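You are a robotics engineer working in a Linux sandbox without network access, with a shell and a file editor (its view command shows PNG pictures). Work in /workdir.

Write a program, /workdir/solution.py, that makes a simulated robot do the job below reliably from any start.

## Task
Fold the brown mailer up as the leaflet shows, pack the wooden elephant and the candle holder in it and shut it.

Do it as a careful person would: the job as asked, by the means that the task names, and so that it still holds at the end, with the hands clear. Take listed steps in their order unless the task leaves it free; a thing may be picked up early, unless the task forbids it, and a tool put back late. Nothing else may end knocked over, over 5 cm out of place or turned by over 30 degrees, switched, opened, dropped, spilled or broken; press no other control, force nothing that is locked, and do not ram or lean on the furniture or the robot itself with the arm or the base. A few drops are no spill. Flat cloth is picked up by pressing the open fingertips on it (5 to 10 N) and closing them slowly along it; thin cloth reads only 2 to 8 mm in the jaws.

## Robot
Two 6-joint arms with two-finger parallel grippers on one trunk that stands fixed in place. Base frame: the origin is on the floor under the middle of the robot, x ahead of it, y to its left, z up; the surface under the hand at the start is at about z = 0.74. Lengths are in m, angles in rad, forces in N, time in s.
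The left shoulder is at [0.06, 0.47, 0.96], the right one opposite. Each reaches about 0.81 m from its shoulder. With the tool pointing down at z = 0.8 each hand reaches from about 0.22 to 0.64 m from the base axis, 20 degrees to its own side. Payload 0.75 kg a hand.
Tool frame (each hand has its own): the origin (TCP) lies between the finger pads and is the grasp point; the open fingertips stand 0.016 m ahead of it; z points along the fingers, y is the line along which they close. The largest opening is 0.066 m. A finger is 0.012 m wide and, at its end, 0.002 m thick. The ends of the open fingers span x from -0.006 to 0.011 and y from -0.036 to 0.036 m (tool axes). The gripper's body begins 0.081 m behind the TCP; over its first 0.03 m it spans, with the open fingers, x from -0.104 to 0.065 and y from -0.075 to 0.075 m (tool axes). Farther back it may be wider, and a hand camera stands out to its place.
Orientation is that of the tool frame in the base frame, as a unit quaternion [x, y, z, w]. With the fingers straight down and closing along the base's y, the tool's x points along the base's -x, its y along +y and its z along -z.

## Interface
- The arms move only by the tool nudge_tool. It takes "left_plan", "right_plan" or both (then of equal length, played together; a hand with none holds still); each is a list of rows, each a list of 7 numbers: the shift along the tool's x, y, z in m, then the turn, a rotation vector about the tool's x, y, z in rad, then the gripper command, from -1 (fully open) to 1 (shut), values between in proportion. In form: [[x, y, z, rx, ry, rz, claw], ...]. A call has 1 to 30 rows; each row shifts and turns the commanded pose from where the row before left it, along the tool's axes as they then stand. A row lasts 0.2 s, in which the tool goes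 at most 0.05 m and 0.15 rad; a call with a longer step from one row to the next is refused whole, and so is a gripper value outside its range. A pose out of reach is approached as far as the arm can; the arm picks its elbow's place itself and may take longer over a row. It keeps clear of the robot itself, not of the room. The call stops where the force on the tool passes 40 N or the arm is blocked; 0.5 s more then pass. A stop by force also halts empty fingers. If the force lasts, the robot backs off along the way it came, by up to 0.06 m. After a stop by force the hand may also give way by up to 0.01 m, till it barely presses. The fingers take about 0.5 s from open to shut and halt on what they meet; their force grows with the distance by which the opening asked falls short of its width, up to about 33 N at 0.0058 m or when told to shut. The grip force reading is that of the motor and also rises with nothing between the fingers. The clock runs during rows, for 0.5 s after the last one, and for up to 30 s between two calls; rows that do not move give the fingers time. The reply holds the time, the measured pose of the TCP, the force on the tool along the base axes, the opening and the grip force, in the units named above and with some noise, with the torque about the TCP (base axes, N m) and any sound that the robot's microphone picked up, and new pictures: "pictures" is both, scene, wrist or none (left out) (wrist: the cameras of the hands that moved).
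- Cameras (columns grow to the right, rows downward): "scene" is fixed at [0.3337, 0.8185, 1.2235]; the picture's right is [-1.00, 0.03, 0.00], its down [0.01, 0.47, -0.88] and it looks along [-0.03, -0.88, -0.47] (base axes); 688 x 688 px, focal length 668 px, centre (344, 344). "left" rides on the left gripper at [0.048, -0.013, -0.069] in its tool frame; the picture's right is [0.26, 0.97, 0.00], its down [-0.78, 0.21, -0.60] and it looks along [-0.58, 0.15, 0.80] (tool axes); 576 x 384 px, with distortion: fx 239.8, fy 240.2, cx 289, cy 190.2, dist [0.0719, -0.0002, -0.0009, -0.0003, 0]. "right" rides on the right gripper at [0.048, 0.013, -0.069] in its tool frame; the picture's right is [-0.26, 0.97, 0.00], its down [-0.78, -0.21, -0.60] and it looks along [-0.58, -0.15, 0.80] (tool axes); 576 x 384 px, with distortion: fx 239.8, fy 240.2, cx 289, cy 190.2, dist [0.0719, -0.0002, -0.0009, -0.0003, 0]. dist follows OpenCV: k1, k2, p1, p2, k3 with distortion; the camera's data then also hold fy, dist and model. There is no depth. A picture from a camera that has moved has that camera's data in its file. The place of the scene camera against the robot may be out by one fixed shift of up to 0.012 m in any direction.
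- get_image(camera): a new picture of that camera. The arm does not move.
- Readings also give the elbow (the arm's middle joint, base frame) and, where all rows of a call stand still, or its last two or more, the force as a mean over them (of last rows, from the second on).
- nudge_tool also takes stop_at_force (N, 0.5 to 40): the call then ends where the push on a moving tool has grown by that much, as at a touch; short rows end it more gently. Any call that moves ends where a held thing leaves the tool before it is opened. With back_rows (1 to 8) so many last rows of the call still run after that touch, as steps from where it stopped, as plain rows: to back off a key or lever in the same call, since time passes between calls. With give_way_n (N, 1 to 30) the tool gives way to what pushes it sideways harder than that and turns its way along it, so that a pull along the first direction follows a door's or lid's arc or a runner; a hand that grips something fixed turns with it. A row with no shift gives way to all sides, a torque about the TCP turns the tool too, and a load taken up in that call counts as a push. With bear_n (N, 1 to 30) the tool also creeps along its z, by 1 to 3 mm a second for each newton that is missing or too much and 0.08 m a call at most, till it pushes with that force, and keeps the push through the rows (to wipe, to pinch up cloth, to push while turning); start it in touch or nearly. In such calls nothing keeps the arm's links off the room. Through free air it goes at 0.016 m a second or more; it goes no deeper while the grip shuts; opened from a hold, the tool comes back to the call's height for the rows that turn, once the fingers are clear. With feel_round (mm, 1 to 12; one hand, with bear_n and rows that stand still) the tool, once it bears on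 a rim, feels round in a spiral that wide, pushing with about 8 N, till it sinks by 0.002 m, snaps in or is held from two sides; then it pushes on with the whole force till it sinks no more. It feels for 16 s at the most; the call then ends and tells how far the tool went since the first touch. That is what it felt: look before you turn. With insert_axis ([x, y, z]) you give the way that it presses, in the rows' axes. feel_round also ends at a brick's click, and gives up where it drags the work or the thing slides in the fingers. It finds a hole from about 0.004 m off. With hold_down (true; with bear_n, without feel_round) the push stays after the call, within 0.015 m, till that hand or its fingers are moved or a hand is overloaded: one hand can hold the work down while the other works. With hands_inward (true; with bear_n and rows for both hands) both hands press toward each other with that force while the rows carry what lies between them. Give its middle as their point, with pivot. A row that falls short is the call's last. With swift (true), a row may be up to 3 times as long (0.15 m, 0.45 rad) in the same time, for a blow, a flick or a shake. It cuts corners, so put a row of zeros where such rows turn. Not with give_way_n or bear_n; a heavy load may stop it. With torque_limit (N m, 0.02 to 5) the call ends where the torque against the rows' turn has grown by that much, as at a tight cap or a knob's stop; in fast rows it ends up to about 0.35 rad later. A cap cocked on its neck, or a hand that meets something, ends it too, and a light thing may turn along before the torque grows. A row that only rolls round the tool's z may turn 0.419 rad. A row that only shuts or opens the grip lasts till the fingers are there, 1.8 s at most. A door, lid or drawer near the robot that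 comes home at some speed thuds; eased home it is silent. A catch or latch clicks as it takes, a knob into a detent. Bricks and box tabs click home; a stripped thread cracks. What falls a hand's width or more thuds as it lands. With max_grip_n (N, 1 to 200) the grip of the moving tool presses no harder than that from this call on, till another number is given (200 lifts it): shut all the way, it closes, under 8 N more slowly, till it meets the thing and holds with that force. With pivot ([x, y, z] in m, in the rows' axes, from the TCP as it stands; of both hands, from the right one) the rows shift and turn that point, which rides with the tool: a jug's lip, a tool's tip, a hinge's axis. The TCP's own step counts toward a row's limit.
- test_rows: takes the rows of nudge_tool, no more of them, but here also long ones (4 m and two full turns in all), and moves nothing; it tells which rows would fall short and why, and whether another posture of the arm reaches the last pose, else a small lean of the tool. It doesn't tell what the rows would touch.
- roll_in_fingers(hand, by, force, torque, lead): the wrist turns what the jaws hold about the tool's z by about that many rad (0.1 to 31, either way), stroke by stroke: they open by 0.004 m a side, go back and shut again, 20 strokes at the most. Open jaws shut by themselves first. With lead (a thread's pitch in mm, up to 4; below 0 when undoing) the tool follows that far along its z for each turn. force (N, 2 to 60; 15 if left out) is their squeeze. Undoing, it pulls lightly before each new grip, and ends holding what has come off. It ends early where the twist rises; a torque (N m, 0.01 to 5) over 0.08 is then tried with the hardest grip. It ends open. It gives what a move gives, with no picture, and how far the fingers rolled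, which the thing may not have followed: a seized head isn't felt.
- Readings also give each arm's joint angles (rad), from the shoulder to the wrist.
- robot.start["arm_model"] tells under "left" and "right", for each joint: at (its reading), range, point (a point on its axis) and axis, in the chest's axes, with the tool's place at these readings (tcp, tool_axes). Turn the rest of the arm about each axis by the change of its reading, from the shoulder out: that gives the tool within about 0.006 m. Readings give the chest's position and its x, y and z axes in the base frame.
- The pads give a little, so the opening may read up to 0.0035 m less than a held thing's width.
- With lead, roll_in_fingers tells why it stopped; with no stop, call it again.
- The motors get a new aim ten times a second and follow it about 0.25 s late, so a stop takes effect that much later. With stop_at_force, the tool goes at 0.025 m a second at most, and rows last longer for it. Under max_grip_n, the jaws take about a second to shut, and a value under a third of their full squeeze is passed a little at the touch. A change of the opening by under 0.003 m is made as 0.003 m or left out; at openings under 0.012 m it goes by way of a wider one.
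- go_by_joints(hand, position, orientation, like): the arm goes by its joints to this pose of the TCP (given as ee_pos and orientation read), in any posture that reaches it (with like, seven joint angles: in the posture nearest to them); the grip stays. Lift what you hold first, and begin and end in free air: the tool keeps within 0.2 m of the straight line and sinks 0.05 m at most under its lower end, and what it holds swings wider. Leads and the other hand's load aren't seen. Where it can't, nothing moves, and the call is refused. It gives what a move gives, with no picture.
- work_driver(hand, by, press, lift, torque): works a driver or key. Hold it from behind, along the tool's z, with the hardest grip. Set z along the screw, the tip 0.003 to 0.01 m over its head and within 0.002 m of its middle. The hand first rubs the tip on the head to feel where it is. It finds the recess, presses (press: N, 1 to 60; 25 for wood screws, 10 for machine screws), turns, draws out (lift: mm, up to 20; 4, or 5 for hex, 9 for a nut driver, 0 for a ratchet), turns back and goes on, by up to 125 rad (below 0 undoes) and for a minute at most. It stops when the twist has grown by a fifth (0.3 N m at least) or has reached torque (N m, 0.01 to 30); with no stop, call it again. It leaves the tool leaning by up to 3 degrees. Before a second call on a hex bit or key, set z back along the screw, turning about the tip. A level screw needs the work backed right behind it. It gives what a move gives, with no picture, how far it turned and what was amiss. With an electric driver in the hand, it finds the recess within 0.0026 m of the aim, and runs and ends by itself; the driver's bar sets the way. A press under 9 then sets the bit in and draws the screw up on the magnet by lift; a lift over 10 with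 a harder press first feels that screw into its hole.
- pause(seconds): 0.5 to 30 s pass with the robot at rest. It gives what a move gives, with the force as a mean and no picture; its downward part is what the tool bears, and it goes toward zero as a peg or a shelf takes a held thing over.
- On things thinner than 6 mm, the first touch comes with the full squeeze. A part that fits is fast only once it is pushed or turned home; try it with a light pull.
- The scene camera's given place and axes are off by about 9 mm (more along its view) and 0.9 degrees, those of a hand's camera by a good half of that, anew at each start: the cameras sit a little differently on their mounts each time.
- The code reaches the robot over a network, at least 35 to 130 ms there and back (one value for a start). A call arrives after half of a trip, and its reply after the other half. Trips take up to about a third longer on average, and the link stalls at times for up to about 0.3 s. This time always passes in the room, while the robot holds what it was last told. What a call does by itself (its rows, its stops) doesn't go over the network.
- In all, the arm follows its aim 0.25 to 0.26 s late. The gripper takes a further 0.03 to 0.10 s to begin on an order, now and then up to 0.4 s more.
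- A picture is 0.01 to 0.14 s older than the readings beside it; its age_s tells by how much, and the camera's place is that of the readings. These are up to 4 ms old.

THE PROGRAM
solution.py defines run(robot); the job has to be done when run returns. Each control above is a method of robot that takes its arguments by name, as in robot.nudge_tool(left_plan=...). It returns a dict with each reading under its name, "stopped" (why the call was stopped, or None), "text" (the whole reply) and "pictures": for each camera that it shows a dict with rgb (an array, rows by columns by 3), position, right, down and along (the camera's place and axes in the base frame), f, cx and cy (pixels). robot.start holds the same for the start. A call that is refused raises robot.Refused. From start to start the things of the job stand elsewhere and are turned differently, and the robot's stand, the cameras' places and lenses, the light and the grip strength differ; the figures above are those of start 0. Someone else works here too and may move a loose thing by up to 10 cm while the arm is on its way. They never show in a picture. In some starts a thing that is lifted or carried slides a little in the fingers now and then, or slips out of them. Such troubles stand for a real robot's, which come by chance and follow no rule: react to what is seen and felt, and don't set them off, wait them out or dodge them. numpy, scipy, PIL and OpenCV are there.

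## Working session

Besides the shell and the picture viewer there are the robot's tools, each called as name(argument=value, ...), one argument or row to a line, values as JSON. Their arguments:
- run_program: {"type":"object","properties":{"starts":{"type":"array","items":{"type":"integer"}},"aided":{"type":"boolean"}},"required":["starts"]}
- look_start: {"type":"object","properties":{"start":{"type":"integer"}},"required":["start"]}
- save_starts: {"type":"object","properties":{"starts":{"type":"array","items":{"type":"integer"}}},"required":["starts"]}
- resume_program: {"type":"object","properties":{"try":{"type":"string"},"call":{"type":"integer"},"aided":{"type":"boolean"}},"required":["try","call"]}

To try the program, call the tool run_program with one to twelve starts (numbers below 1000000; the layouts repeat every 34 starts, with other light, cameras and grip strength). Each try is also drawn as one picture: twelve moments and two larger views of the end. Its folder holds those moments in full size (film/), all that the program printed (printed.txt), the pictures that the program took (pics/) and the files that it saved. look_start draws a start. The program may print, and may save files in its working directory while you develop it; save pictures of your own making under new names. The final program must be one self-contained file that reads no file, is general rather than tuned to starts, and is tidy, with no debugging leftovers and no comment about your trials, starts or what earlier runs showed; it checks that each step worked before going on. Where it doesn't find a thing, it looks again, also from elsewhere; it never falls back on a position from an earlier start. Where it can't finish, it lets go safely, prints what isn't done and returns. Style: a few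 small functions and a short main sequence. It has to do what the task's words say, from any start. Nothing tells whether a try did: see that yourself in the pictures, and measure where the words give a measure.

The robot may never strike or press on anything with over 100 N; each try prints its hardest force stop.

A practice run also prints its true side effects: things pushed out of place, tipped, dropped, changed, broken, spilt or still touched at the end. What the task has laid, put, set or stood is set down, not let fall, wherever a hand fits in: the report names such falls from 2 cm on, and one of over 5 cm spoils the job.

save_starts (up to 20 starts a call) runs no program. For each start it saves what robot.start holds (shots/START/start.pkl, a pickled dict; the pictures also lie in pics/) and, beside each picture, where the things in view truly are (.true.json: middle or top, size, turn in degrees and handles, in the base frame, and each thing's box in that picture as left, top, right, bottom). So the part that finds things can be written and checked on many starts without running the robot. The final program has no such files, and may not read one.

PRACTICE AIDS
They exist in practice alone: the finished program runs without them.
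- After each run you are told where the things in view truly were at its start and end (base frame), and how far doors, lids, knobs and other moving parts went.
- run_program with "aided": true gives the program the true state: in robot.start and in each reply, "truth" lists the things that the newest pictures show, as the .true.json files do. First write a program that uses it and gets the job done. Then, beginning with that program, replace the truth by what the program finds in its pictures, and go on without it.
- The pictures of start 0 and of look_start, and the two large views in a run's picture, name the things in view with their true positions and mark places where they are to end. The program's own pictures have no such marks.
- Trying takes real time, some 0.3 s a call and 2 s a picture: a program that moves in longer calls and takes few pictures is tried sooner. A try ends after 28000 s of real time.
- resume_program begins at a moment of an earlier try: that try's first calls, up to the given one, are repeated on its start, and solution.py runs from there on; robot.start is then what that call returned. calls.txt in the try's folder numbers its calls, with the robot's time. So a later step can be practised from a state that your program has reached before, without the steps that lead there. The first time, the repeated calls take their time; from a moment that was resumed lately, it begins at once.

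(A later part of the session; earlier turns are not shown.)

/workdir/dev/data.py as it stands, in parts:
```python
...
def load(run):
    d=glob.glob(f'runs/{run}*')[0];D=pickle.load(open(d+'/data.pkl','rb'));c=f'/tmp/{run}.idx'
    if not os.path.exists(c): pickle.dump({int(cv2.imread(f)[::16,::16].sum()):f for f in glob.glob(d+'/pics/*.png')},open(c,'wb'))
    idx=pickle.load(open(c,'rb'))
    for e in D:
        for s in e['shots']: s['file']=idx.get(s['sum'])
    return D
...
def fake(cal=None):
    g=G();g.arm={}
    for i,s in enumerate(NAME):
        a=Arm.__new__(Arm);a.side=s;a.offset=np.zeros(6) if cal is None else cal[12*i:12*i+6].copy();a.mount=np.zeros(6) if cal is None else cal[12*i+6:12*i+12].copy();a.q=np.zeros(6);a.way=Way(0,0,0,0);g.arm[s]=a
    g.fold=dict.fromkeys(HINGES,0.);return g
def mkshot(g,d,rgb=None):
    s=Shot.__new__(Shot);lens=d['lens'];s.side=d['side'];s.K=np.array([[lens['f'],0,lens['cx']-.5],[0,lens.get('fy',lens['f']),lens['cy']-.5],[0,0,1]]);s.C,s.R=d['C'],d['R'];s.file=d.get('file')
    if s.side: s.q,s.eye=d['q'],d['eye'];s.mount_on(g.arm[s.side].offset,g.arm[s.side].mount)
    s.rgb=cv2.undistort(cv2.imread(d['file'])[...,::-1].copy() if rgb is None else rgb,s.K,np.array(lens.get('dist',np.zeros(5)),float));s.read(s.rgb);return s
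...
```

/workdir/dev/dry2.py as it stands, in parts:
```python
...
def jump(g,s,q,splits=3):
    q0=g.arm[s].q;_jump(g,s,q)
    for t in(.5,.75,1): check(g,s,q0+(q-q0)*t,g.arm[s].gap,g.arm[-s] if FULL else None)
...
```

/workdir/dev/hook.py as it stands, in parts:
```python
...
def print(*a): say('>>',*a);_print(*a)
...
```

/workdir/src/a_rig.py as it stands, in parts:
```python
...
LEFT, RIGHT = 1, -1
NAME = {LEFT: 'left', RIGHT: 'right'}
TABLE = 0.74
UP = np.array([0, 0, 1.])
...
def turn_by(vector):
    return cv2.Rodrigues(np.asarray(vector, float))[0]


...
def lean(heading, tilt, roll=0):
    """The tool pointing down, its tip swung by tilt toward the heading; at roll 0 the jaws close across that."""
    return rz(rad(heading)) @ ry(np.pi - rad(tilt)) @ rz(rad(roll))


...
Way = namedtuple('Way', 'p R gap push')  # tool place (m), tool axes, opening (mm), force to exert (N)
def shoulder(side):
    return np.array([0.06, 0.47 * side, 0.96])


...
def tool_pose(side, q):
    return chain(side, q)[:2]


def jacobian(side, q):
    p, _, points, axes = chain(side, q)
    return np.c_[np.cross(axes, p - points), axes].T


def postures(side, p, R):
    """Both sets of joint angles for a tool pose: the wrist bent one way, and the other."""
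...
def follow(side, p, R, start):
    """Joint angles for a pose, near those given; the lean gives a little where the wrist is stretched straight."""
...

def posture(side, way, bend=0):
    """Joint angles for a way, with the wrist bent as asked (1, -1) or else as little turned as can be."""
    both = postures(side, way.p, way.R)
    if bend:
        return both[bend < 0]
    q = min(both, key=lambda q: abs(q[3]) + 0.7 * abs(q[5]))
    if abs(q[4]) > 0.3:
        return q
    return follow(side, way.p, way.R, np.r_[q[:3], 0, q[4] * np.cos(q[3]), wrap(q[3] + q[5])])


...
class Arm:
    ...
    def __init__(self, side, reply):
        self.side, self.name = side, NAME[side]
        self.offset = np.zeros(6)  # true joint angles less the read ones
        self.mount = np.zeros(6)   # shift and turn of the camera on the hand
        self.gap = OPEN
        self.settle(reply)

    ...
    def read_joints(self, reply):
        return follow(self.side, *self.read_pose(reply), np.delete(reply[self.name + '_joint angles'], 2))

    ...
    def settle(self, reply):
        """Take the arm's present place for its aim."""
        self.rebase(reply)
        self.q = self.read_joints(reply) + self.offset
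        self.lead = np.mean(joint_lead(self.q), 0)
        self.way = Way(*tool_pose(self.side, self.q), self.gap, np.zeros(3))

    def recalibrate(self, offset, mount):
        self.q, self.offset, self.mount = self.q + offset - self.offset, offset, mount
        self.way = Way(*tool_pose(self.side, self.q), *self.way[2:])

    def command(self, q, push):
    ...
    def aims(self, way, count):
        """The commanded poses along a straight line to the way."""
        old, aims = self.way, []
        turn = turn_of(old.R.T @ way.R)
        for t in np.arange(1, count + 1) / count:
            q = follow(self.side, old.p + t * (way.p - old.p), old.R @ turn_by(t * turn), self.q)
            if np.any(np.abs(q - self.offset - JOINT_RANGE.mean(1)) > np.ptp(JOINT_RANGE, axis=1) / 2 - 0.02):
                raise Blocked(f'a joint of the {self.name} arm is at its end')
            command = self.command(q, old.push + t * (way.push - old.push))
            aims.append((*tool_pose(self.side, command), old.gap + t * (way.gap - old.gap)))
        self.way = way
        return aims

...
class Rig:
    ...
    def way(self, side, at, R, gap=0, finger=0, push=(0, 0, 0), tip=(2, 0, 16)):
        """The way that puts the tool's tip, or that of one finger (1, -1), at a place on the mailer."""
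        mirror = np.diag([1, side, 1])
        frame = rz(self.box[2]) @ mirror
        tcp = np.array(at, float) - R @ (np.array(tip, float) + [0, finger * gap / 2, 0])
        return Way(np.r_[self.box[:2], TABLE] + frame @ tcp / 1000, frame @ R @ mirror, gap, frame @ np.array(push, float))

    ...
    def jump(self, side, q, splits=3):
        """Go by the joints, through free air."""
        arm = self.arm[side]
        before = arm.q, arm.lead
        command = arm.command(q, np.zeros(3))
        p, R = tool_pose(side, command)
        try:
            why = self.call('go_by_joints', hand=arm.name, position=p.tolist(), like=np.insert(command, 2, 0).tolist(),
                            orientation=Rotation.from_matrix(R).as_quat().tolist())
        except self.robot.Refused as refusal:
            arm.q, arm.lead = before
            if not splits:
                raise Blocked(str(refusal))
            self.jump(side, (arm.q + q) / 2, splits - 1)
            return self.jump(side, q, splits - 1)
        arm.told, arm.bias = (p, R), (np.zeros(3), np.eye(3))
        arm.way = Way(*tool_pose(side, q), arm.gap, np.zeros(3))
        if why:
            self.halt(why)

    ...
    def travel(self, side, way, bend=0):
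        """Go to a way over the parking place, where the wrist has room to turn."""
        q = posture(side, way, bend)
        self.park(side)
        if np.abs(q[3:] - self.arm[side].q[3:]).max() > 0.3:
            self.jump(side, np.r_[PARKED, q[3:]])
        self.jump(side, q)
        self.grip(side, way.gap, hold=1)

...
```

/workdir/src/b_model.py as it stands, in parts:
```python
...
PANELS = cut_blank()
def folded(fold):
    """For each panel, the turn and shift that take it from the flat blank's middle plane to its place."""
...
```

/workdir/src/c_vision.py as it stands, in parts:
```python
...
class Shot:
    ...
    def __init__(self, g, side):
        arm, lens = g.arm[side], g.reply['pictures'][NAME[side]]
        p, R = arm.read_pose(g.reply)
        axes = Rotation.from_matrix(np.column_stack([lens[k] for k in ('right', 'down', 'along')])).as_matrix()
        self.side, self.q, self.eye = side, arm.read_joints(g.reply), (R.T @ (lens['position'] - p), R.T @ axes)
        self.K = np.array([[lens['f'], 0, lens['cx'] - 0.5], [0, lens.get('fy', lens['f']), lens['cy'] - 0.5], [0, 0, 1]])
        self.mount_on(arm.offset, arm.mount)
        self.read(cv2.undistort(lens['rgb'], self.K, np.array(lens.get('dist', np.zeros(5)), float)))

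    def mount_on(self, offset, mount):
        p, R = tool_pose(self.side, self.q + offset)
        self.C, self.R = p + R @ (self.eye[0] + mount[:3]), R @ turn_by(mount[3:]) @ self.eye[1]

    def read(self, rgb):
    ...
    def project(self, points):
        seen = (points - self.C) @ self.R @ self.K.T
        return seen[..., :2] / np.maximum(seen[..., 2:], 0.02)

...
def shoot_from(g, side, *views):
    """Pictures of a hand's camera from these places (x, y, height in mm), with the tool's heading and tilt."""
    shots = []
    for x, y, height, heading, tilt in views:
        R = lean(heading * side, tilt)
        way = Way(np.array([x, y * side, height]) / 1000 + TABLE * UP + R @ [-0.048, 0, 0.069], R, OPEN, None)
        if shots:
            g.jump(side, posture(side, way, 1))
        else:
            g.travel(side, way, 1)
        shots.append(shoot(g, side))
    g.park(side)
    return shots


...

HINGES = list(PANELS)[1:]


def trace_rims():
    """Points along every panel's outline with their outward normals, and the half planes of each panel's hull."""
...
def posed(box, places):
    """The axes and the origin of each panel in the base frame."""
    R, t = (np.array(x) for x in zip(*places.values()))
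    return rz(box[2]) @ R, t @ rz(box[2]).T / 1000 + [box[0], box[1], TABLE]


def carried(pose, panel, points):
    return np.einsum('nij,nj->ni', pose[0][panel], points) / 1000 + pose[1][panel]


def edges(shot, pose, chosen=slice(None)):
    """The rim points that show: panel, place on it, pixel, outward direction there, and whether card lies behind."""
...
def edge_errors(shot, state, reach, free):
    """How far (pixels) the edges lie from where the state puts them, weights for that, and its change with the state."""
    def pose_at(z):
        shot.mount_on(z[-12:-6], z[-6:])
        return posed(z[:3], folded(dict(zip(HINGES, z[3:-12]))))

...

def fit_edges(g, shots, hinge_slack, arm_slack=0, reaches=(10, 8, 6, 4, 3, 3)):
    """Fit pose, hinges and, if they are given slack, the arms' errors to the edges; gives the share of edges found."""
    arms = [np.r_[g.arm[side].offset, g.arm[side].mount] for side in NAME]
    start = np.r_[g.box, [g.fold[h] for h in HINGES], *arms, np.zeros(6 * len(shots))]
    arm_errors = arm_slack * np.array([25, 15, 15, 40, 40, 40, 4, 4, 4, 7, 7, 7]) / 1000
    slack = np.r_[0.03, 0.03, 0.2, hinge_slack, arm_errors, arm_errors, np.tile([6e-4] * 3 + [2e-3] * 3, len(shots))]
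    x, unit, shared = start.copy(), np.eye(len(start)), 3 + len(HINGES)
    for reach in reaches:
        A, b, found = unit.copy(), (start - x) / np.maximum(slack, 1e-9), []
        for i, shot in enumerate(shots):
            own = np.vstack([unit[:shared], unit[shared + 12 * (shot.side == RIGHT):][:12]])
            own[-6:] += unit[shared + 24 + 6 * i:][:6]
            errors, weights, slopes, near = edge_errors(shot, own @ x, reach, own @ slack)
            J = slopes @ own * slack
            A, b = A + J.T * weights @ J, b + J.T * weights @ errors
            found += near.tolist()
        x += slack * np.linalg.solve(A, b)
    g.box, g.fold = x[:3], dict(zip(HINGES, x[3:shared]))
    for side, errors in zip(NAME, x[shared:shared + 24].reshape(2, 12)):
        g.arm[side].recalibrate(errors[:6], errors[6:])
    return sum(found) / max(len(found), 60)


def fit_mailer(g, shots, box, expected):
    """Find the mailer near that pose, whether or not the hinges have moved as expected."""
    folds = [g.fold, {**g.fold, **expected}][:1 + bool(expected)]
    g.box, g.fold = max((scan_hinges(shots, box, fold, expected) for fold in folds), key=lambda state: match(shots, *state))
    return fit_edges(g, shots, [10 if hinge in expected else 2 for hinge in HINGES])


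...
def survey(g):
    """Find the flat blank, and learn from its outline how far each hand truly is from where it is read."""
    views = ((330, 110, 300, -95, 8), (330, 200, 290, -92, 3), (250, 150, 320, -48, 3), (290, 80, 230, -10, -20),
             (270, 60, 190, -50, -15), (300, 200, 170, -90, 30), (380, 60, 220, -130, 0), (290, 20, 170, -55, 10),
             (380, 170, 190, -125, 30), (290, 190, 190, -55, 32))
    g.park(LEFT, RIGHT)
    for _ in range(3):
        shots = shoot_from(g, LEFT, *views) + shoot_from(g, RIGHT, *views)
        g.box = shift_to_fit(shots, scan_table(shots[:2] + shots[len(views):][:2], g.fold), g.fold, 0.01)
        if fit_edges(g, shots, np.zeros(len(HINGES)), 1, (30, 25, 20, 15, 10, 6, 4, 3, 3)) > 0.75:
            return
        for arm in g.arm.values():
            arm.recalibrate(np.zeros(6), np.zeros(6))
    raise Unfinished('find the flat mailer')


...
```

```bash
cd /workdir && for f in dev/mk.sh dev/hook.py dev/vislog.py dev/data.py dev/evalv.py dev/resid5.py dev/os.sh dev/evals.py; do echo "=== $f"; cat $f; done
```

```text
=== dev/mk.sh
#!/bin/bash
# mk.sh [run call] : builds solution.py with dev hooks (dev/extra.py names the extra hook files); with run/call resumes dev/e4.py main
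cd /workdir; cat src/a_rig.py src/b_model.py src/c_vision.py src/d_steps.py dev/hook.py $(cat dev/extra.txt) > solution.py
if [ -n "$1" ]; then python - >> solution.py <<P
import pickle,glob,base64
L=pickle.load(open(glob.glob('runs/$1*/log.pkl')[0],'rb'));print('STATE=%r'%base64.b64encode([r for r in L if r['n']==$2][-1]['state']).decode())
P
cat dev/e4.py >> solution.py; else echo STATE=None >> solution.py; fi
=== dev/hook.py

# ======== dev hooks
import pickle,sys,time,base64
np.set_printoptions(precision=4,suppress=True,linewidth=200)
OUT=open('out.txt','w');ALL=open('all.txt','w');LOG=[];DATA=[];T0=time.time()
def say(*a): _print(*a,file=OUT,flush=True);_print(*a,file=ALL,flush=True)
_print=print
def print(*a): say('>>',*a);_print(*a)
SHORT={'front wall':'F','back wall':'B','left front ear':'lfe','right front ear':'rfe','left back ear':'lbe','right back ear':'rbe','left outer wall':'lo','left wall top':'lt','left inner wall':'li','right outer wall':'ro','right wall top':'rt','right inner wall':'ri','lid':'lid','left lid wing':'lw','right lid wing':'rw','tuck flap':'tk'}
CENTRE={'front wall':(-89.5,0),'back wall':(89.6,0),'lid':(177.4,0),'tuck flap':(261.8,0)}
for s_ in NAME:
    for k_,(u_,v_) in {'outer wall':(0,123.9),'wall top':(0,157.8),'inner wall':(0,191.1),'back ear':(88.3,116),'front ear':(-88.4,116),'lid wing':(178.4,104.4)}.items(): CENTRE[part(s_,k_)]=(u_,v_*s_)
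def truth(r): return {t['name'].replace('brown mailer ',''):t for t in r.get('truth',[])}
def true_box(T,fold):
    A=[(0,0,0)] if 'brown mailer' in T else [];B=[T['brown mailer']['centre']] if A else []
    for k,c in CENTRE.items():
        ch=[k]
        while PANELS[ch[-1]].parent!='floor': ch.append(PANELS[ch[-1]].parent)
        if all(x in T for x in ch): A.append(on_panel(fold,k,(*c,0))/1000);B.append(T[k]['centre'])
    if len(A)<3: return np.array([*T['brown mailer']['centre'][:2],rad(T['brown mailer']['yaw']+90)])
    A=np.array(A)[:,:2]@[1,1j];B=np.array(B)[:,:2]@[1,1j];a=np.angle(((B-B.mean())*np.conj(A-A.mean())).sum());t=B.mean()-A.mean()*np.exp(1j*a);return np.array([t.real,t.imag,a])
def mine(g,p):
    x,y,a=g.warp;q=rz(a)[:2,:2]@(np.array(p[:2])-[.33,0])+[.33+x,y];return np.r_[q,p[2]+a] if len(p)>2 else q
_call=Rig.call
def call(g,tool,**kw):
    g.n=getattr(g,'n',0)+1;g.reply={k:v for k,v in g.reply.items() if k!='truth'}
    f=sys._getframe(1)
    while f.f_code.co_filename!=call.__code__.co_filename or f.f_code.co_name in('play','move','go','braced','jump','park','travel','grip','wait','shoot','shoot_from','<lambda>'): f=f.f_back
    tag=f'{f.f_code.co_name}:{f.f_lineno}'
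    try: why=_call(g,tool,**kw)
    except g.robot.Refused as e: _print(f'#{g.n} {tag} refused',str(e)[:100],file=ALL);raise
    r=g.reply;o=f'#{g.n} {tag}';big=0
    if tool=='get_image':
        g.seen=getattr(g,'seen',{});g.seen.update(truth(r))
    else:
        for s,a in g.arm.items():
            if a.name+'_plan' in kw:
                e=(tool_pose(s,a.read_joints(r)+a.offset)[0]-a.way.p)*1000;big=max(big,abs(e).max()*(len(kw[a.name+'_plan'])<30))
                o+=f" |{a.name[0]} e{e.round().astype(int)} F{np.round(r[a.name+'_wrist_force']).astype(int)} w{g.opening(s):.0f}"
        x=[l[:100] for l in r['text'].split('\n') if not l.startswith(('time','left_','right_','chest','left joints','right joints','stop'))]
        T=truth(r);now={SHORT[k]:round(T[k]['now']) for k in SHORT if k in T};old=getattr(g,'told',{});ch={k:v for k,v in now.items() if abs(v-old.get(k,0))>2};g.told=dict(old,**ch)
        o+=' '+why[:110]+' '.join(x)+' || '+' '.join(f'{k}={v}' for k,v in ch.items())
        say(o) if why or x or big>12 else _print(o,file=ALL,flush=True)
    LOG.append(dict(n=g.n,tag=tag,time=r.get('time'),reply={k:v for k,v in r.items() if k not in('pictures','text')}))
    return why
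Rig.call=call
def keep(g,what):
    if LOG: LOG[-1]['state']=pickle.dumps({k:({s:dict(a.__dict__,way=tuple(a.way)) for s,a in v.items()} if k=='arm' else v) for k,v in g.__dict__.items() if k not in('robot','reply','shots','taken')})
def foldline(f,old={}): return ' '.join(f'{SHORT[k]}={v:.0f}' for k,v in f.items() if abs(v-old.get(k,0))>2)
_run=run
def run(robot):
    try:
        if STATE:
            g=Rig(robot);d=pickle.loads(base64.b64decode(STATE))
            for s,a in d.pop('arm').items(): g.arm[s].__dict__.update(a,way=Way(*a['way']))
            g.__dict__.update(d);main(g)
        else: _run(robot)
    except Exception as e:
        import traceback; say(repr(e),[f.name+':'+str(f.lineno) for f in traceback.extract_tb(e.__traceback__)])
    say('real time %.0f'%(time.time()-T0),'sim',[r['time'] for r in LOG if r['time']][-1:]);pickle.dump(LOG,open('log.pkl','wb'));pickle.dump(DATA,open('data.pkl','wb'))
=== dev/vislog.py
_init=Shot.__init__;TAKEN=[]
def init(s,g,side):
    _init(s,g,side);lens=g.reply['pictures'][NAME.get(side,'scene')];d={k:v for k,v in s.__dict__.items() if k in('C','R','q','eye','side')};d['lens']={k:v for k,v in lens.items() if k!='rgb'};d['sum']=int(lens['rgb'][::16,::16].sum());TAKEN.append(d);s.d=d;s.g=g
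Shot.__init__=init
_survey,_look,_sight,_fit=survey,look,sight,fit_edges;Q=[]
def fit_edges(*a):
    Q.append(_fit(*a));return Q[-1]
def survey(g):
    g.seen=truth(g.reply);TAKEN.clear();Q.clear();g.warp=np.zeros(3)
    try: _survey(g)
    finally:
        T=dict(g.seen);DATA.append(dict(kind='survey',shots=list(TAKEN),T=T,n=g.n))
        if T: box0=true_box(T,g.fold);g.warp=np.r_[0,0,g.box[2]-box0[2]];g.warp[:2]=g.box[:2]-mine(g,box0)[:2]
        say('cal',np.round(Q,2),(g.box*[1000,1000,57.3]).round(1),'warp',(g.warp*[1000,1000,57.3]).round(1),*[np.degrees(g.arm[s].offset).round(1) for s in NAME]);keep(g,'cal')
def look(g,expected=None):
    g.seen={};TAKEN.clear();Q.clear();box,old=g.box,dict(g.fold)
    try: _look(g,expected)
    finally:
        T=dict(g.seen);w=expected or {};tf={**g.fold,**{k:T[k]['now'] for k in HINGES if k in T}}
        DATA.append(dict(kind='look',shots=list(TAKEN),T=T,n=g.n,watched=w,prior=(box,old),post=(g.box,dict(g.fold)),holder=g.holder))
        e=((g.box-mine(g,true_box(T,tf)))*[1000,1000,57.3]).round().astype(int) if 'brown mailer' in T else ''
        say(f'#{g.n} look','q'+','.join('%.0f'%(q*100) for q in Q),*(g.box*[1000,1000,57.3]).round().astype(int),f'E{e}' if len(e) and abs(e).max()>1 else '','tilt %d'%T['brown mailer']['tilt'] if T.get('brown mailer',{}).get('tilt',0)>1 else '',
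            *[f'{SHORT[k]}={v:.0f}'+(f'/{tf[k]:.0f}' if abs(v-tf[k])>2.5 else '') for k,v in g.fold.items() if abs(v-tf[k])>6 or k in w and(abs(v-old[k])>2 or k==next(iter(w)))]);keep(g,'look')
def sight(shot,thing,least=.5):
    r=_sight(shot,thing,least);g=shot.g;t=getattr(g,'seen',{}).get(thing.name);DATA.append(dict(kind='thing',name=thing.name,shots=[shot.d],T=dict(getattr(g,'seen',{})),n=g.n,least=least))
    e=None if r is None or not t else np.r_[(r[0]-mine(g,t['centre'][:2]))*1000,(thing is ELEPHANT)*((r[1]-t['yaw']+90)%180-90)].round()
    bad=least>.3 and (r is None or e is not None and abs(e).max()>6)
    (say if bad else lambda *a:_print(*a,file=ALL))(f'#{g.n} sight',thing.name[:6],shot.side,r and r[0].round(3),'err',e);return r
=== dev/data.py
# loads a run's data.pkl and attaches the pictures
import sys,os,pickle,json,glob,numpy as np
os.chdir('/workdir');exec(''.join(open(f'src/{f}.py').read() for f in('a_rig','b_model','c_vision','d_steps')))
np.set_printoptions(precision=2,suppress=True,linewidth=200)
_h=open('dev/hook.py').read();exec(_h[_h.index('SHORT='):_h.index('_call=Rig')]);exec(_h[_h.index('def foldline'):_h.index('_run=run')])
def load(run):
    d=glob.glob(f'runs/{run}*')[0];D=pickle.load(open(d+'/data.pkl','rb'));c=f'/tmp/{run}.idx'
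    if not os.path.exists(c): pickle.dump({int(cv2.imread(f)[::16,::16].sum()):f for f in glob.glob(d+'/pics/*.png')},open(c,'wb'))
    idx=pickle.load(open(c,'rb'))
    for e in D:
        for s in e['shots']: s['file']=idx.get(s['sum'])
    return D
import time
class G: pass
def fake(cal=None):
    g=G();g.arm={}
    for i,s in enumerate(NAME):
        a=Arm.__new__(Arm);a.side=s;a.offset=np.zeros(6) if cal is None else cal[12*i:12*i+6].copy();a.mount=np.zeros(6) if cal is None else cal[12*i+6:12*i+12].copy();a.q=np.zeros(6);a.way=Way(0,0,0,0);g.arm[s]=a
    g.fold=dict.fromkeys(HINGES,0.);return g
def mkshot(g,d,rgb=None):
    s=Shot.__new__(Shot);lens=d['lens'];s.side=d['side'];s.K=np.array([[lens['f'],0,lens['cx']-.5],[0,lens.get('fy',lens['f']),lens['cy']-.5],[0,0,1]]);s.C,s.R=d['C'],d['R'];s.file=d.get('file')
    if s.side: s.q,s.eye=d['q'],d['eye'];s.mount_on(g.arm[s.side].offset,g.arm[s.side].mount)
    s.rgb=cv2.undistort(cv2.imread(d['file'])[...,::-1].copy() if rgb is None else rgb,s.K,np.array(lens.get('dist',np.zeros(5)),float));s.read(s.rgb);return s
def overlay(s,box,fold,k=1.,mode=0):
    im=s.rgb[...,::-1].copy() if not mode else cv2.cvtColor((s.card*100+128).astype('u1'),cv2.COLOR_GRAY2BGR);im=cv2.resize(im,None,fx=k,fy=k,interpolation=cv2.INTER_CUBIC)
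    _,_,px,n,inner=edges(s,posed(box,folded(fold)))
    for p,i in zip(px,inner): cv2.circle(im,tuple(((p+.5)*k*16-8).astype(int)),12,(255,60,0) if i else (0,0,255),-1,shift=4)
    return im
def sheet(ims,cols,name='pics/a.png'):
    ims=list(ims)
    while len(ims)%cols: ims.append(ims[0]*0)
    cv2.imwrite(name,np.vstack([np.hstack(ims[i:i+cols]) for i in range(0,len(ims),cols)]))
=== dev/evalv.py
# evalv.py run [n ...] : refits every look of a run offline against the truth
exec(open('/workdir/dev/data.py').read())
def calibrated(D):
    e=D[0];g=fake();shots=[mkshot(g,d) for d in e['shots'] if d['side']];g.box=true_box(e['T'],g.fold);box0=g.box.copy();g.box=shift_to_fit(shots,g.box,g.fold,.01)
    q=fit_edges(g,shots,np.zeros(16),1,(30,25,20,15,10,6,4,3,3));g.warp=np.r_[0,0,g.box[2]-box0[2]];g.warp[:2]=g.box[:2]-mine(g,box0)[:2];return g,q
def one(g,e,last):
    shots=[mkshot(g,d) for d in e['shots'] if d['side']];T=e['T'];tf={**last,**{k:T[k]['now'] for k in HINGES if k in T}};last.update(tf);tb=mine(g,true_box(T,tf))
    g.box,g.fold=e['prior'][0],dict(e['prior'][1]);w=e['watched'];w=w if isinstance(w,dict) else {k:tf[k]+5 for k in w};t=time.time()
    if hasattr(g,'est') and CHAIN: g.fold={k:(g.est[k] if abs(v-e.get('before',g.was)[k])<1e-6 else v) for k,v in g.fold.items()}
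    q=fit_mailer(g,shots,g.box,w);g.est=dict(g.fold);g.was=e['post'][1]
    return shots,tb,tf,q,w,time.time()-t
CHAIN=0
if __name__=='__main__':
  for run in sys.argv[1].split(','):
    D=load(run);g,q=calibrated(D);last=dict(g.fold);want=list(map(int,sys.argv[2:]));ims=[];print(run,'cal %.2f'%q,g.warp*1000)
    for e in D:
        if e['kind']!='look': continue
        if want and e['n'] not in want: last.update({k:e['T'][k]['now'] for k in HINGES if k in e['T']});continue
        shots,tb,tf,q,w,t=one(g,e,last)
        print(e['n'],'q%.2f'%q,((g.box-tb)*[1000,1000,57.3]).round(1),'%.0fs'%t,' '.join(f"{SHORT[k]}{'*'*(k in w)}={g.fold[k]:.0f}/{tf[k]:.0f}" for k in HINGES if abs(g.fold[k]-tf[k])>2.5 and k in e['T']))
        if want: ims+=[overlay(s,g.box,g.fold,.9,m) for s in shots[:2] for m in (0,1)]
    if want: sheet(ims,4)
=== dev/resid5.py
exec(open('/workdir/dev/resid4.py').read().replace("if __name__=='__main__':\n  for run in sys.argv[1].split(','):\n    V=per","if 0:\n  for run in []:\n    V=per"))
GR=dict(o=(6,[.025,.015,.015,.06,.06,.06]),m=(6,[.004]*3+[.007]*3),g=(6,.02),s=(3,.006),t=(2,.015),l=(2,.005),e=(3,.01),w=(3,.01),y=(3,.004),k=(6,.02),v=(3,.004))
def fit(V,side,use):
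    use='om'+use;sg=np.concatenate([np.ones(GR[u][0])*GR[u][1] for u in use]);cut=np.cumsum([GR[u][0] for u in use])[:-1];tq=[grav(side,v['q']) for v in V]
    def f(y):
        x={u:np.zeros(GR[u][0]) for u in GR};x.update(zip(use,np.split(y*sg,cut)));o=[];B=turn_by([*x['t'],0])
        for v,t in zip(V,tq):
            q=v['q']+x['o']+x['g']*t+x['k']*(v['q']-[.9,.3,1.5,0,1.2,-.5]);tur=B@rz(-side*q[0]);el=shoulder(side)+x['s']+tur@ry(q[1]+ELBOW_BEND)@UP*(UPPER_ARM+x['l'][0])+tur@x['y'];fo=tur@ry(q[1]+q[2])@turn_by(x['e']);wr=el+fo@(UP*(FOREARM+x['l'][1])+x['v'])
            R=fo@rz(-side*q[3])@ry(q[4])@turn_by(x['w'])@rz(-side*q[5]);p=wr+R@UP*HAND;C=p+R@(v['eye'][0]+x['m'][:3]);Rc=R@turn_by(x['m'][3:])@v['eye'][1]
            o.append(v['W']@np.r_[v['Rt'].T@(C-v['C']),v['Rt'].T@turn_of(Rc@v['R'].T)])
        return np.r_[np.ravel(o),y]
    r=least_squares(f,np.zeros(len(sg)),max_nfev=4);return dict(zip(use,np.split(r.x*sg,cut))),2*r.cost/len(V)
for run in sys.argv[1].split(','):
    V=percam(run)
    for side in NAME:
        U=[v for v in V if v['side']==side];print(run[-6:],side,*[f'{u}:{fit(U,side,u)[1]:.1f}' for u in sys.argv[2].split(',')],{k:(v*1000).round().astype(int).tolist() for k,v in fit(U,side,sys.argv[3])[0].items()})
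=== dev/os.sh
#!/bin/bash
# os.sh n : compact out.txt of the last n runs
for d in $(ls -d /workdir/runs/* | tail -$1); do echo; echo "== $(basename $d)"; grep -v 'left the tool' $d/out.txt | sed 's/ look / /; s/  */ /g; s/ *$//' | cut -c1-170 | tr '\n' ';'; done
=== dev/evals.py
exec(open('/workdir/dev/evalv.py').read().replace("__name__=='__main__'","0"))
def err(r,t,th,f=lambda p:np.array(p)): return None if r is None else np.r_[(r[0]-f(t['centre'][:2]))*1000,(th is ELEPHANT)*((r[1]-t['yaw']+90)%180-90)].round().astype(int)
if sys.argv[1]=='scene':
  for th in THINGS:
    o=[]
    for n in range(40):
        c=pickle.load(open(f'shots/{n}/start.pkl','rb'))['pictures']['scene'];T={t['name']:t for f in glob.glob(f'shots/{n}/pics/*.true.json') for t in json.load(open(f))['things']}
        s=mkshot(None,dict(lens=c,side=0,C=np.array(c['position']),R=np.column_stack([c[k] for k in('right','down','along')])),c['rgb']);o.append(f'{n}:{err(sight(s,th),T[th.name],th)}')
    print(th.name,*o)
else:
  for run in sys.argv[1].split(','):
    D=load(run);g,q=calibrated(D)
    for e in D:
        if e['kind']=='thing' and e['shots'][0]['side'] or e['kind']=='look' and e['n']>int(sys.argv[2]):
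            for th in THINGS:
                if th.name in e['T'] and e.get('name',th.name)==th.name: print(e['n'],th.name[:6],*[err(sight(mkshot(g,d),th,.5 if 'name' in e else .2),e['T'][th.name],th,lambda p:mine(g,p)) for d in e['shots'] if d['side']],end=' | ')
```

```bash
cd /workdir && cp -r src src_070 && python - <<'E'
import re
p='src/a_rig.py';s=open(p).read()
def rep(a,b,n=1):
    global s
    assert s.count(a)>=1,a
    s=s.replace(a,b)
rep('''def jacobian(side, q):''','''def true_pose(side, q, seat):
    """The tool's pose on an arm whose shoulder is shifted and turned by seat."""
    (p, R), Q = tool_pose(side, q), turn_by(seat[3:])
    return shoulder(side) + seat[:3] + Q @ (p - shoulder(side)), Q @ R


def jacobian(side, q):''')
rep('''def posture(side, way, bend=0):
    """Joint angles for a way, with the wrist bent as asked (1, -1) or else as little turned as can be."""
    both = postures(side, way.p, way.R)
''','''def posture(side, p, R, bend):
    """Joint angles for a pose, with the wrist bent as asked (1, -1) or else as little turned as can be."""
    both = postures(side, p, R)
''')
rep("return follow(side, way.p, way.R, np.r_[q[:3]","return follow(side, p, R, np.r_[q[:3]")
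rep('''        self.offset = np.zeros(6)  # true joint angles less the read ones
        self.mount = np.zeros(6)   # shift and turn of the camera on the hand
''','''        self.offset = np.zeros(6)  # true joint angles less the read ones
        self.seat = np.zeros(6)    # shift and turn of the shoulder on the trunk
        self.mount = np.zeros(6)   # shift and turn of the camera on the hand
''')
rep('''        self.way = Way(*tool_pose(self.side, self.q), self.gap, np.zeros(3))

    def recalibrate(self, offset, mount):
        self.q, self.offset, self.mount = self.q + offset - self.offset, offset, mount
        self.way = Way(*tool_pose(self.side, self.q), *self.way[2:])
''','''        self.way = self.here()

    def here(self):
        return Way(*true_pose(self.side, self.q, self.seat), self.gap, np.zeros(3))

    def unseated(self, p, R):
        """A true pose as the arm would have it if its shoulder sat where it should."""
        Q = turn_by(-self.seat[3:])
        return shoulder(self.side) + Q @ (p - self.seat[:3] - shoulder(self.side)), Q @ R

    def posture(self, way, bend):
        return posture(self.side, *self.unseated(way.p, way.R), bend)

    def errors(self):
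        return np.r_[self.offset, self.seat, self.mount]

    def recalibrate(self, errors):
        self.q = self.q + errors[:6] - self.offset
        self.offset, self.seat, self.mount = errors.reshape(3, 6)
        self.way = self.here()
''')
rep("q = follow(self.side, old.p + t * (way.p - old.p), old.R @ turn_by(t * turn), self.q)","q = follow(self.side, *self.unseated(old.p + t * (way.p - old.p), old.R @ turn_by(t * turn)), self.q)")
rep("arm.way = Way(*tool_pose(side, q), arm.gap, np.zeros(3))","arm.way = arm.here()")
rep("q = posture(side, way, bend)","q = self.arm[side].posture(way, bend)")
open(p,'w').write(s)

p='src/c_vision.py';s=open(p).read()
rep("self.mount_on(arm.offset, arm.mount)","self.mount_on(arm.errors())")
rep('''    def mount_on(self, offset, mount):
        p, R = tool_pose(self.side, self.q + offset)
''','''    def mount_on(self, errors):
        offset, seat, mount = errors.reshape(3, 6)
        p, R = true_pose(self.side, self.q + offset, seat)
''')
rep("g.jump(side, posture(side, way, 1))","g.jump(side, g.arm[side].posture(way, 1))")
rep('''        shot.mount_on(z[-12:-6], z[-6:])
        return posed(z[:3], folded(dict(zip(HINGES, z[3:-12]))))''','''        shot.mount_on(z[-18:])
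        return posed(z[:3], folded(dict(zip(HINGES, z[3:]))))''')
a=s.index("def fit_edges");b=s.index("def fit_mailer")
s=s[:a]+'''def fit_edges(g, shots, hinge_slack, arm_slack=0, reaches=(10, 8, 6, 4, 3, 3)):
    """Fit pose, hinges and, if they are given slack, the arms' errors to the edges; gives the share of edges found."""
    x = np.r_[g.box, [g.fold[h] for h in HINGES], g.arm[LEFT].errors(), g.arm[RIGHT].errors(), np.zeros(6 * len(shots))]
    slack = np.r_[0.03, 0.03, 0.2, hinge_slack, np.tile(arm_slack * ARM_ERRORS, 2), np.tile(SHOT_ERRORS, len(shots))]
    unit, shared = np.eye(len(x)), 3 + len(HINGES)
    likely = np.r_[x[:shared], np.zeros(len(x) - shared)]
    for reach in reaches:
        A, b, found = unit.copy(), np.divide(likely - x, slack, out=0 * x, where=slack > 0), []
        for i, shot in enumerate(shots):
            own = np.vstack([unit[:shared], unit[shared + 18 * (shot.side == RIGHT):][:18]])
            own[-6:] += unit[shared + 36 + 6 * i:][:6]
            errors, weights, slopes, near = edge_errors(shot, own @ x, reach, own @ slack)
            J = slopes @ own * slack
            A, b = A + J.T * weights @ J, b + J.T * weights @ errors
            found += near.tolist()
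        x += slack * np.linalg.solve(A, b)
    g.box, g.fold = x[:3], dict(zip(HINGES, x[3:shared]))
    if arm_slack:
        for side, errors in zip(NAME, x[shared:shared + 36].reshape(2, 18)):
            g.arm[side].recalibrate(errors)
    return sum(found) / max(len(found), 60)


'''+s[b:]
rep("HINGES = list(PANELS)[1:]\n","""HINGES = list(PANELS)[1:]
ARM_ERRORS = np.array([25, 15, 15, 40, 40, 40, 6, 6, 6, 15, 15, 0, 4, 4, 4, 7, 7, 7]) / 1000  # their likely sizes
SHOT_ERRORS = np.array([0.6, 0.6, 0.6, 2, 2, 2]) / 1000
""")
rep("arm.recalibrate(np.zeros(6), np.zeros(6))","arm.recalibrate(np.zeros(18))")
open(p,'w').write(s)

p='dev/data.py';s=open(p).read()
rep("a.offset=np.zeros(6) if cal is None else cal[12*i:12*i+6].copy();a.mount=np.zeros(6) if cal is None else cal[12*i+6:12*i+12].copy();","a.offset,a.seat,a.mount=np.zeros((3,6));a.gap=66;")
rep("s.mount_on(g.arm[s.side].offset,g.arm[s.side].mount)","s.mount_on(g.arm[s.side].errors())")
open(p,'w').write(s)
p='dev/hook.py';s=open(p).read()
rep("tool_pose(s,a.read_joints(r)+a.offset)[0]","true_pose(s,a.read_joints(r)+a.offset,a.seat)[0]")
open(p,'w').write(s)
E
cat dev/dry2.py; time python dev/evalv.py 070_start7
```

```text
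# kinematic dry run over layouts: reach, joint limits, platform, hands
import sys,os,pickle,json,glob,numpy as np
from scipy.spatial import cKDTree
os.chdir('/workdir');exec(''.join(open(f'src/{f}.py').read() for f in('a_rig','b_model','c_vision','d_steps')))
_c=open('dev/check.py').read();fk=lambda h,q,full=False:chain(h,q);SIDE={1:1,-1:-1};unit=lambda v:v/np.linalg.norm(v);exec(_c[:_c.index('def paneldist')])
class Fake:
    Refused=KeyboardInterrupt
    def __init__(s,n): s.start=pickle.load(open(f'shots/{n}/start.pkl','rb'))
def call(g,tool,**kw):
    g.n+=1;r=dict(stopped=None,text='',pictures={})
    for s,a in g.arm.items():
        p,R=tool_pose(s,a.q);r.update({a.name+'_ee_pos':p,a.name+'_orientation':Rotation.from_matrix(R).as_quat(),a.name+'_joint angles':np.insert(a.q,2,0),a.name+'_grip_width':max(a.gap,g.held)/1000})
    g.reply=r;return ''
Rig.call=call
worst={}
def check(g,s,q,gap,other):
    f=sys._getframe(1);names=[]
    while f: names.append((f.f_code.co_name,f.f_lineno));f=f.f_back
    tag=[n for n in names if n[0] not in('aims','move','go','braced','jump','park','travel','grip','<lambda>')][0]
    W=handpts(s,q,1-gap/33)
    def note(k,d,lim):
        if d<lim and d<worst.get((tag,NAME[s][0]+k),(99,))[0]: worst[tag,NAME[s][0]+k]=(round(d),g.layout)
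    note('.limit',np.degrees(min((q-JOINT_RANGE[:,0]).min(),(JOINT_RANGE[:,1]-q).min())),7);note('.elbow',np.degrees(q[2]-ELBOW_BEND),20)
    for k,P in W.items(): note('.'+k+'/plat',np.hypot(np.maximum(P[:,0]-175,0),np.maximum(P[:,2]-830,0)).min(),12)
    if other is not None: note('.hands',cKDTree(np.vstack(list(W.values()))).query(np.vstack(list(handpts(-s,other.q,1-other.gap/33).values())),distance_upper_bound=30)[0].min(),20)
_aims=Arm.aims;_jump=Rig.jump
def aims(a,way,count):
    r=_aims(a,way,count);check(G,a.side,a.q,way.gap,G.arm[-a.side] if FULL else None);return r
def jump(g,s,q,splits=3):
    q0=g.arm[s].q;_jump(g,s,q)
    for t in(.5,.75,1): check(g,s,q0+(q-q0)*t,g.arm[s].gap,g.arm[-s] if FULL else None)
Arm.aims=aims;Rig.jump=jump;shoot=lambda g,side=0:None
fit_mailer=lambda g,shots,box,w:1;fit_edges=lambda *a:1;scan_table=lambda *a:G.box;shift_to_fit=lambda *a:G.box
_search=search
def ensure(g,what,done,action,w=None):
    g.held=46 if 'aside' in what or 'pack' in what else 2
    if 'aside' in what: done()
    try: action()
    except Blocked as e:
        import traceback;print('layout',g.layout,what,e,[f'{f.name}:{f.lineno}' for f in traceback.extract_tb(e.__traceback__)][1:4]);g.park(1,-1)
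    if 'aside' in what: g.things[what[8:-6]]=(np.array([.31,.45*np.sign(g.things[what[8:-6]][0][1])]),g.things[what[8:-6]][1])
    g.fold.update(w or {})
    g.held=0;look(g)
    if not FULL and 'slide' in what: raise StopIteration
search=lambda g,t:g.things[t.name];sight=lambda s,t:G.things[t.name]
for n in map(int,sys.argv[2:]):
    FULL=sys.argv[1]=='full';T={t['name']:t for f in glob.glob(f'shots/{n}/pics/*.true.json') for t in json.load(open(f))['things']}
    G=g=Rig(Fake(n));g.n=0;g.layout=n;g.held=0;m=T['brown mailer'];g.box=np.array([*m['centre'][:2],rad(m['yaw']+90)]);g.things={t.name:(np.array(T[t.name]['centre'][:2]),T[t.name]['yaw']) for t in THINGS}
    try:
        if FULL: survey(g)
        else: g.park(1,-1)
        for st in clear_table,raise_front_and_back,fold_ears,fold_sides,pack_things,close_lid: st(g)
        print('calls',g.n);g.fold.update({LID:54,TUCK:57});look=lambda g,w:g.fold.update(w);shut(g);g.fold.update({LID:75,TUCK:95});shut(g);sight=lambda *a:None
        with suppress(Unfinished): _search(g,HOLDER)
    except StopIteration: pass
for k,v in worst.items(): print(*k[0],k[1],v)
070_start7 cal 0.96 [ -1.57  -3.01 -10.06]
97 q0.99 [-0.3 -0.5 -0. ] 0s 
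125 q0.97 [-0.6 -0.8 -0. ] 0s 
148 q1.00 [-0.9 -0.7 -0. ] 0s lfe=3/0
171 q0.99 [-1.  -0.8  0.1] 1s lfe=3/0
196 q0.92 [-0.4 -1.2 -0. ] 2s lfe=3/0
219 q0.92 [-0.2 -0.9 -0. ] 0s 
242 q0.92 [-0.1 -0.9  0. ] 3s 
265 q0.91 [ 0.  -1.   0.1] 0s 
288 q0.88 [-0.1 -1.1  0.2] 1s 
318 q0.91 [-0.1 -1.5  0.1] 2s 
330 q0.90 [-0.6 -2.   0. ] 1s 
346 q0.87 [-0.4 -1.7  0. ] 2s 
362 q0.89 [-0.6 -2.1  0. ] 2s 
374 q0.89 [-0.4 -1.1 -0. ] 1s 
386 q0.95 [-0.8  0.8 -0.2] 1s 
402 q0.98 [ 0.1  1.  -0.2] 2s 
418 q0.97 [-0.3  0.9 -0.2] 2s lid=3/0
432 q0.96 [-0.5  0.9 -0.2] 3s 
450 q0.90 [-0.6  0.4  0.1] 2s 
474 q0.94 [-0.9  0.9 -0.3] 4s lfe=84/90 lt*=69/87
487 q0.91 [-0.6 -0.9  0.1] 2s 
500 q0.87 [-0.8 -2.3  0.1] 1s 
518 q0.81 [-0.6 -2.3  0.2] 2s 
542 q0.86 [-0.6 -2.8  0.4] 2s lo=87/90 rfe=84/90 rt*=99/89 ri*=87/91
555 q0.91 [-0.6 -1.   0. ] 1s 
583 q0.93 [-0.6 -0.8  0.2] 0s lfe=84/90
612 q0.92 [-0.6 -0.9  0.2] 0s lfe=84/90
625 q0.80 [-1.8 -2.9  0.4] 1s lfe=84/90 lo=87/90 rfe=85/90
643 q0.78 [-1.7 -2.6  0.4] 1s lfe=84/90 rfe=83/90
656 q0.87 [-0.3 -0.8  0.2] 1s lfe=84/90 rfe=84/90 rw=88/91
669 q0.83 [-1.2  1.4 -0.3] 1s lfe=84/90 rfe=84/90 rw=87/91
687 q0.82 [-1.1  2.2  0.1] 2s lfe=84/90 rfe=84/90 rw=87/91
705 q0.79 [-1.5  1.4 -0.2] 1s lfe=84/90 rfe=84/90 rw=87/90
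718 q0.82 [-0.4 -0.5  0.1] 1s lfe=83/90 rfe=84/90
739 q0.94 [-0.4 -0.3  0. ] 2s lid*=82/92 tk*=83/88 lfe=84/90 rfe=84/90
756 q0.94 [-0.6 -0.5  0.1] 2s lid*=139/92 tk*=65/88 lfe=83/90 rfe=84/90 rw=88/90 rt=86/89
real	0m56.493s
user	1m10.852s
sys	0m0.375s
```

```bash
cd /workdir && cat > dev/design.py <<'E'
# linear analysis: finger-tip error left after a survey
exec(open('/workdir/dev/data.py').read())
D=load('070_start7');L=pickle.load(open(glob.glob('runs/070_start7*')[0]+'/log.pkl','rb'));g=fake()
side=LEFT;a=g.arm[side];a.name='left'
Q=[a.read_joints(r['reply']) for r in L if 'left_ee_pos' in r['reply'] and r['reply']['left_ee_pos'][2]<.87 and abs(r['reply']['left_ee_pos'][1])<.3][::3]
def tip(q,e): p,R=true_pose(side,q+e[:6],e[6:12]);return p+R@[0,0,.016]
def JT(q):
    p=tip(q,np.zeros(18));J=np.array([(tip(q,1e-6*u)-p)/1e-6 for u in np.eye(18)]).T;return np.c_[-np.array([[1,0,-p[1]],[0,1,p[0]-.3],[0,0,0]]),J]
JTs=np.array([JT(q) for q in Q]);slack=np.r_[.03,.03,.2,ARM_ERRORS]
S0=[d for d in D[0]['shots'] if d['side']==side];shot=mkshot(g,S0[0]);K=np.mean([mkshot(g,d).known for d in S0],0)>.25;shot.known=K.astype('u1')
def info(q,box):
    shot.q=q
    def pose_at(z): shot.mount_on(z[3:]);return posed(z[:3],FL)
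    st=np.r_[box,np.zeros(18)];pose=pose_at(st);panel,rim,px,n,inner=edges(shot,pose);ok=~inner&(carried(pose,panel,rim)[:,0]>.19);panel,rim,px,n=panel[ok],rim[ok],px[ok],n[ok]
    if not ok.any(): return np.zeros((21,21))
    J=np.array([((shot.project(carried(pose_at(st+1e-6*u),panel,rim))-px)*n).sum(1)/1e-6 for u in np.eye(21)]).T
    J=np.c_[J*slack,J[:,-6:]*SHOT_ERRORS];A=J.T@J*.15;A[21:,21:]+=np.eye(6)
    return A[:21,:21]-A[:21,21:]@np.linalg.solve(A[21:,21:],A[21:,:21])
FL=folded({})
def left(A):
    C=np.linalg.inv(A+np.eye(21))*np.outer(slack,slack);v=np.einsum('nij,jk,nik->ni',JTs,C,JTs);return np.sqrt(v.mean(0))*1000,np.sqrt(v.sum(1).max())*1000
def qof(v):
    x,y,h,hd,t,*r=v;R=lean(hd,t,r[0] if r else 0);return posture(side,np.array([x,y,h])/1000+TABLE*UP+R@[-.048,0,.069],R,r[1] if len(r)>1 else 1)
OLD=((330, 110, 300, -95, 8), (330, 200, 290, -92, 3), (250, 150, 320, -48, 3), (290, 80, 230, -10, -20),(270, 60, 190, -50, -15), (300, 200, 170, -90, 30), (380, 60, 220, -130, 0), (290, 20, 170, -55, 10),(380, 170, 190, -125, 30), (290, 190, 190, -55, 32))
if __name__=='__main__':
    print(len(Q),'prior',left(np.zeros((21,21))))
    for box in (.27,0,0),(.37,-.15,.5),(.24,.1,-.6),(.3,-.15,0): print(box,left(sum(info(qof(v),box) for v in OLD)))
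E
python dev/design.py; cat dev/check.py | head -40
```

```text
82 prior (array([39.43, 35.25, 13.04]), np.float64(76.20313893000852))
(0.27, 0, 0) (array([1.12, 1.05, 1.47]), np.float64(3.237762481604859))
(0.37, -0.15, 0.5) (array([3.37, 1.7 , 1.27]), np.float64(4.649466445963983))
(0.24, 0.1, -0.6) (array([2.76, 1.63, 1.46]), np.float64(4.414025064265323))
(0.3, -0.15, 0) (array([3.41, 0.73, 1.26]), np.float64(4.410731704927467))
from scipy.spatial import cKDTree
def boxpts(x0,x1,y0,y1,z0,z1,d=7):
    a=[np.linspace(l,h,max(2,int((h-l)/d)+1)) for l,h in((x0,x1),(y0,y1),(z0,z1))];P=np.stack(np.meshgrid(*a,indexing='ij'),-1).reshape(-1,3)
    return P[(np.isclose(P,[x0,y0,z0])|np.isclose(P,[x1,y1,z1])).any(1)]
def fingerpts():
    S=np.array([(16,-4,9,0,2),(-34,-21,15,4,22),(-54,-28,29,6,27),(-81,-22,30,8,27)]);P=[]
    for z in np.r_[np.arange(16,-30,-3),np.arange(-30,-82,-5)]:
        x0,x1,y0,y1=[np.interp(-z,-S[:,0],S[:,i]) for i in(1,2,3,4)];P.append(boxpts(x0,x1,y0,y1,z,z,4))
    P=np.unique(np.vstack(P),axis=0);return P
FING=fingerpts()
PARTS={'rail':boxpts(-22,30,-77,77,-108,-81),'bigcam':boxpts(-115,-62,-22,22,-150,-100),'neck':boxpts(-62,-30,-10,10,-140,-115),'wrist':boxpts(-40,20,-30,30,-200,-108)}
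def handpts(h,q,claw,f=None):
    p,R,pts,ax=fk(h,q,True);o=33*(1-claw)/2;s=-SIDE[h]
    L=dict(PARTS,cam=boxpts(40,68,13*s-14,13*s+14,-95,-66));F=np.vstack([FING+[0,o,0],(FING+[0,o,0])*[1,-1,1]])
    L['tip']=F[F[:,2]>4];L['finger']=F[F[:,2]<=4]
    W={k:p*1000+v@R.T for k,v in L.items()}
    e,w=pts[2]*1000,pts[4]*1000;d=unit(w-e);a=unit(np.cross(d,UP));b=np.cross(d,a)
    W['arm']=np.array([e+(w-e)*t+30*(a*np.cos(c)+b*np.sin(c)) for t in np.linspace(0,1.05,25) for c in np.arange(0,6.2,.6)])
    return W
def paneldist(P,poly):
    poly=np.array(poly,float);a=poly;b=np.roll(poly,-1,0);d=b-a;r=P[:,None,:2]-a
    t=np.clip((r*d).sum(2)/((d*d).sum(1)+1e-9),0,1);e=np.linalg.norm(r-t[...,None]*d,axis=2).min(1)
    cr=((a[:,1]>P[:,1:2])!=(b[:,1]>P[:,1:2]))&(P[:,0:1]<a[:,0]+d[:,0]*(P[:,1:2]-a[:,1])/(d[:,1]+1e-9));e[cr.sum(1)%2==1]=0
    return np.hypot(e,np.maximum(abs(P[:,2])-1.5,0))
def draw(W,T,box,tag):
    ims=[]
    for M in(np.array([[0,-1,0],[-1,0,0]]),np.array([[0,-1,0],[0,0,-1]]),np.array([[1,0,0],[0,0,-1]])):
        im=np.full((330,400,3),255,np.uint8);o=np.array([200,165 if M[1,0] else 300]);px=lambda P:(P@M.T*.75+o).astype(np.int32)
        for h,c in(('left',(0,0,200)),('right',(200,0,0))):
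            P=px((np.vstack(list(W[h].values()))-[box[0]*1000,box[1]*1000,740])@rz(box[2]));P=P[(P>=0).all(1)&(P<[400,330]).all(1)];im[P[:,1],P[:,0]]=c
        for k,(R,t) in T.items(): cv2.polylines(im,[px(np.c_[PANELS[k][3],np.zeros(len(PANELS[k][3]))]@R.T+t)],True,(0,110,0),1)
        x=175-box[0]*1000;cv2.polylines(im,[px(np.array([(x-200,300,90),(x,300,90),(x,-300,90),(x,-300,50),(x-200,-300,50)]))],False,(90,90,90))
        ims.append(im)
    im=np.hstack(ims);cv2.putText(im,tag,(3,14),0,.5,(0,0,0));return im
prev={};shots=[];want=sys.argv[1:];last={}
for n,(tag,paths,box,fold) in enumerate(f.frames):
    m=max(map(len,paths.values()));worst={}
    key=tag.split()[0] if tag else ''
    for i in sorted(set([*range(0,m,2),m-1])):
        fo=fold[min(len(fold)-1,int(round((i+1)/m*len(fold)-1)))] if isinstance(fold,list) else {k:prev.get(k,0)+(fold[k]-prev.get(k,0))*(i+1)/m for k in fold}
```

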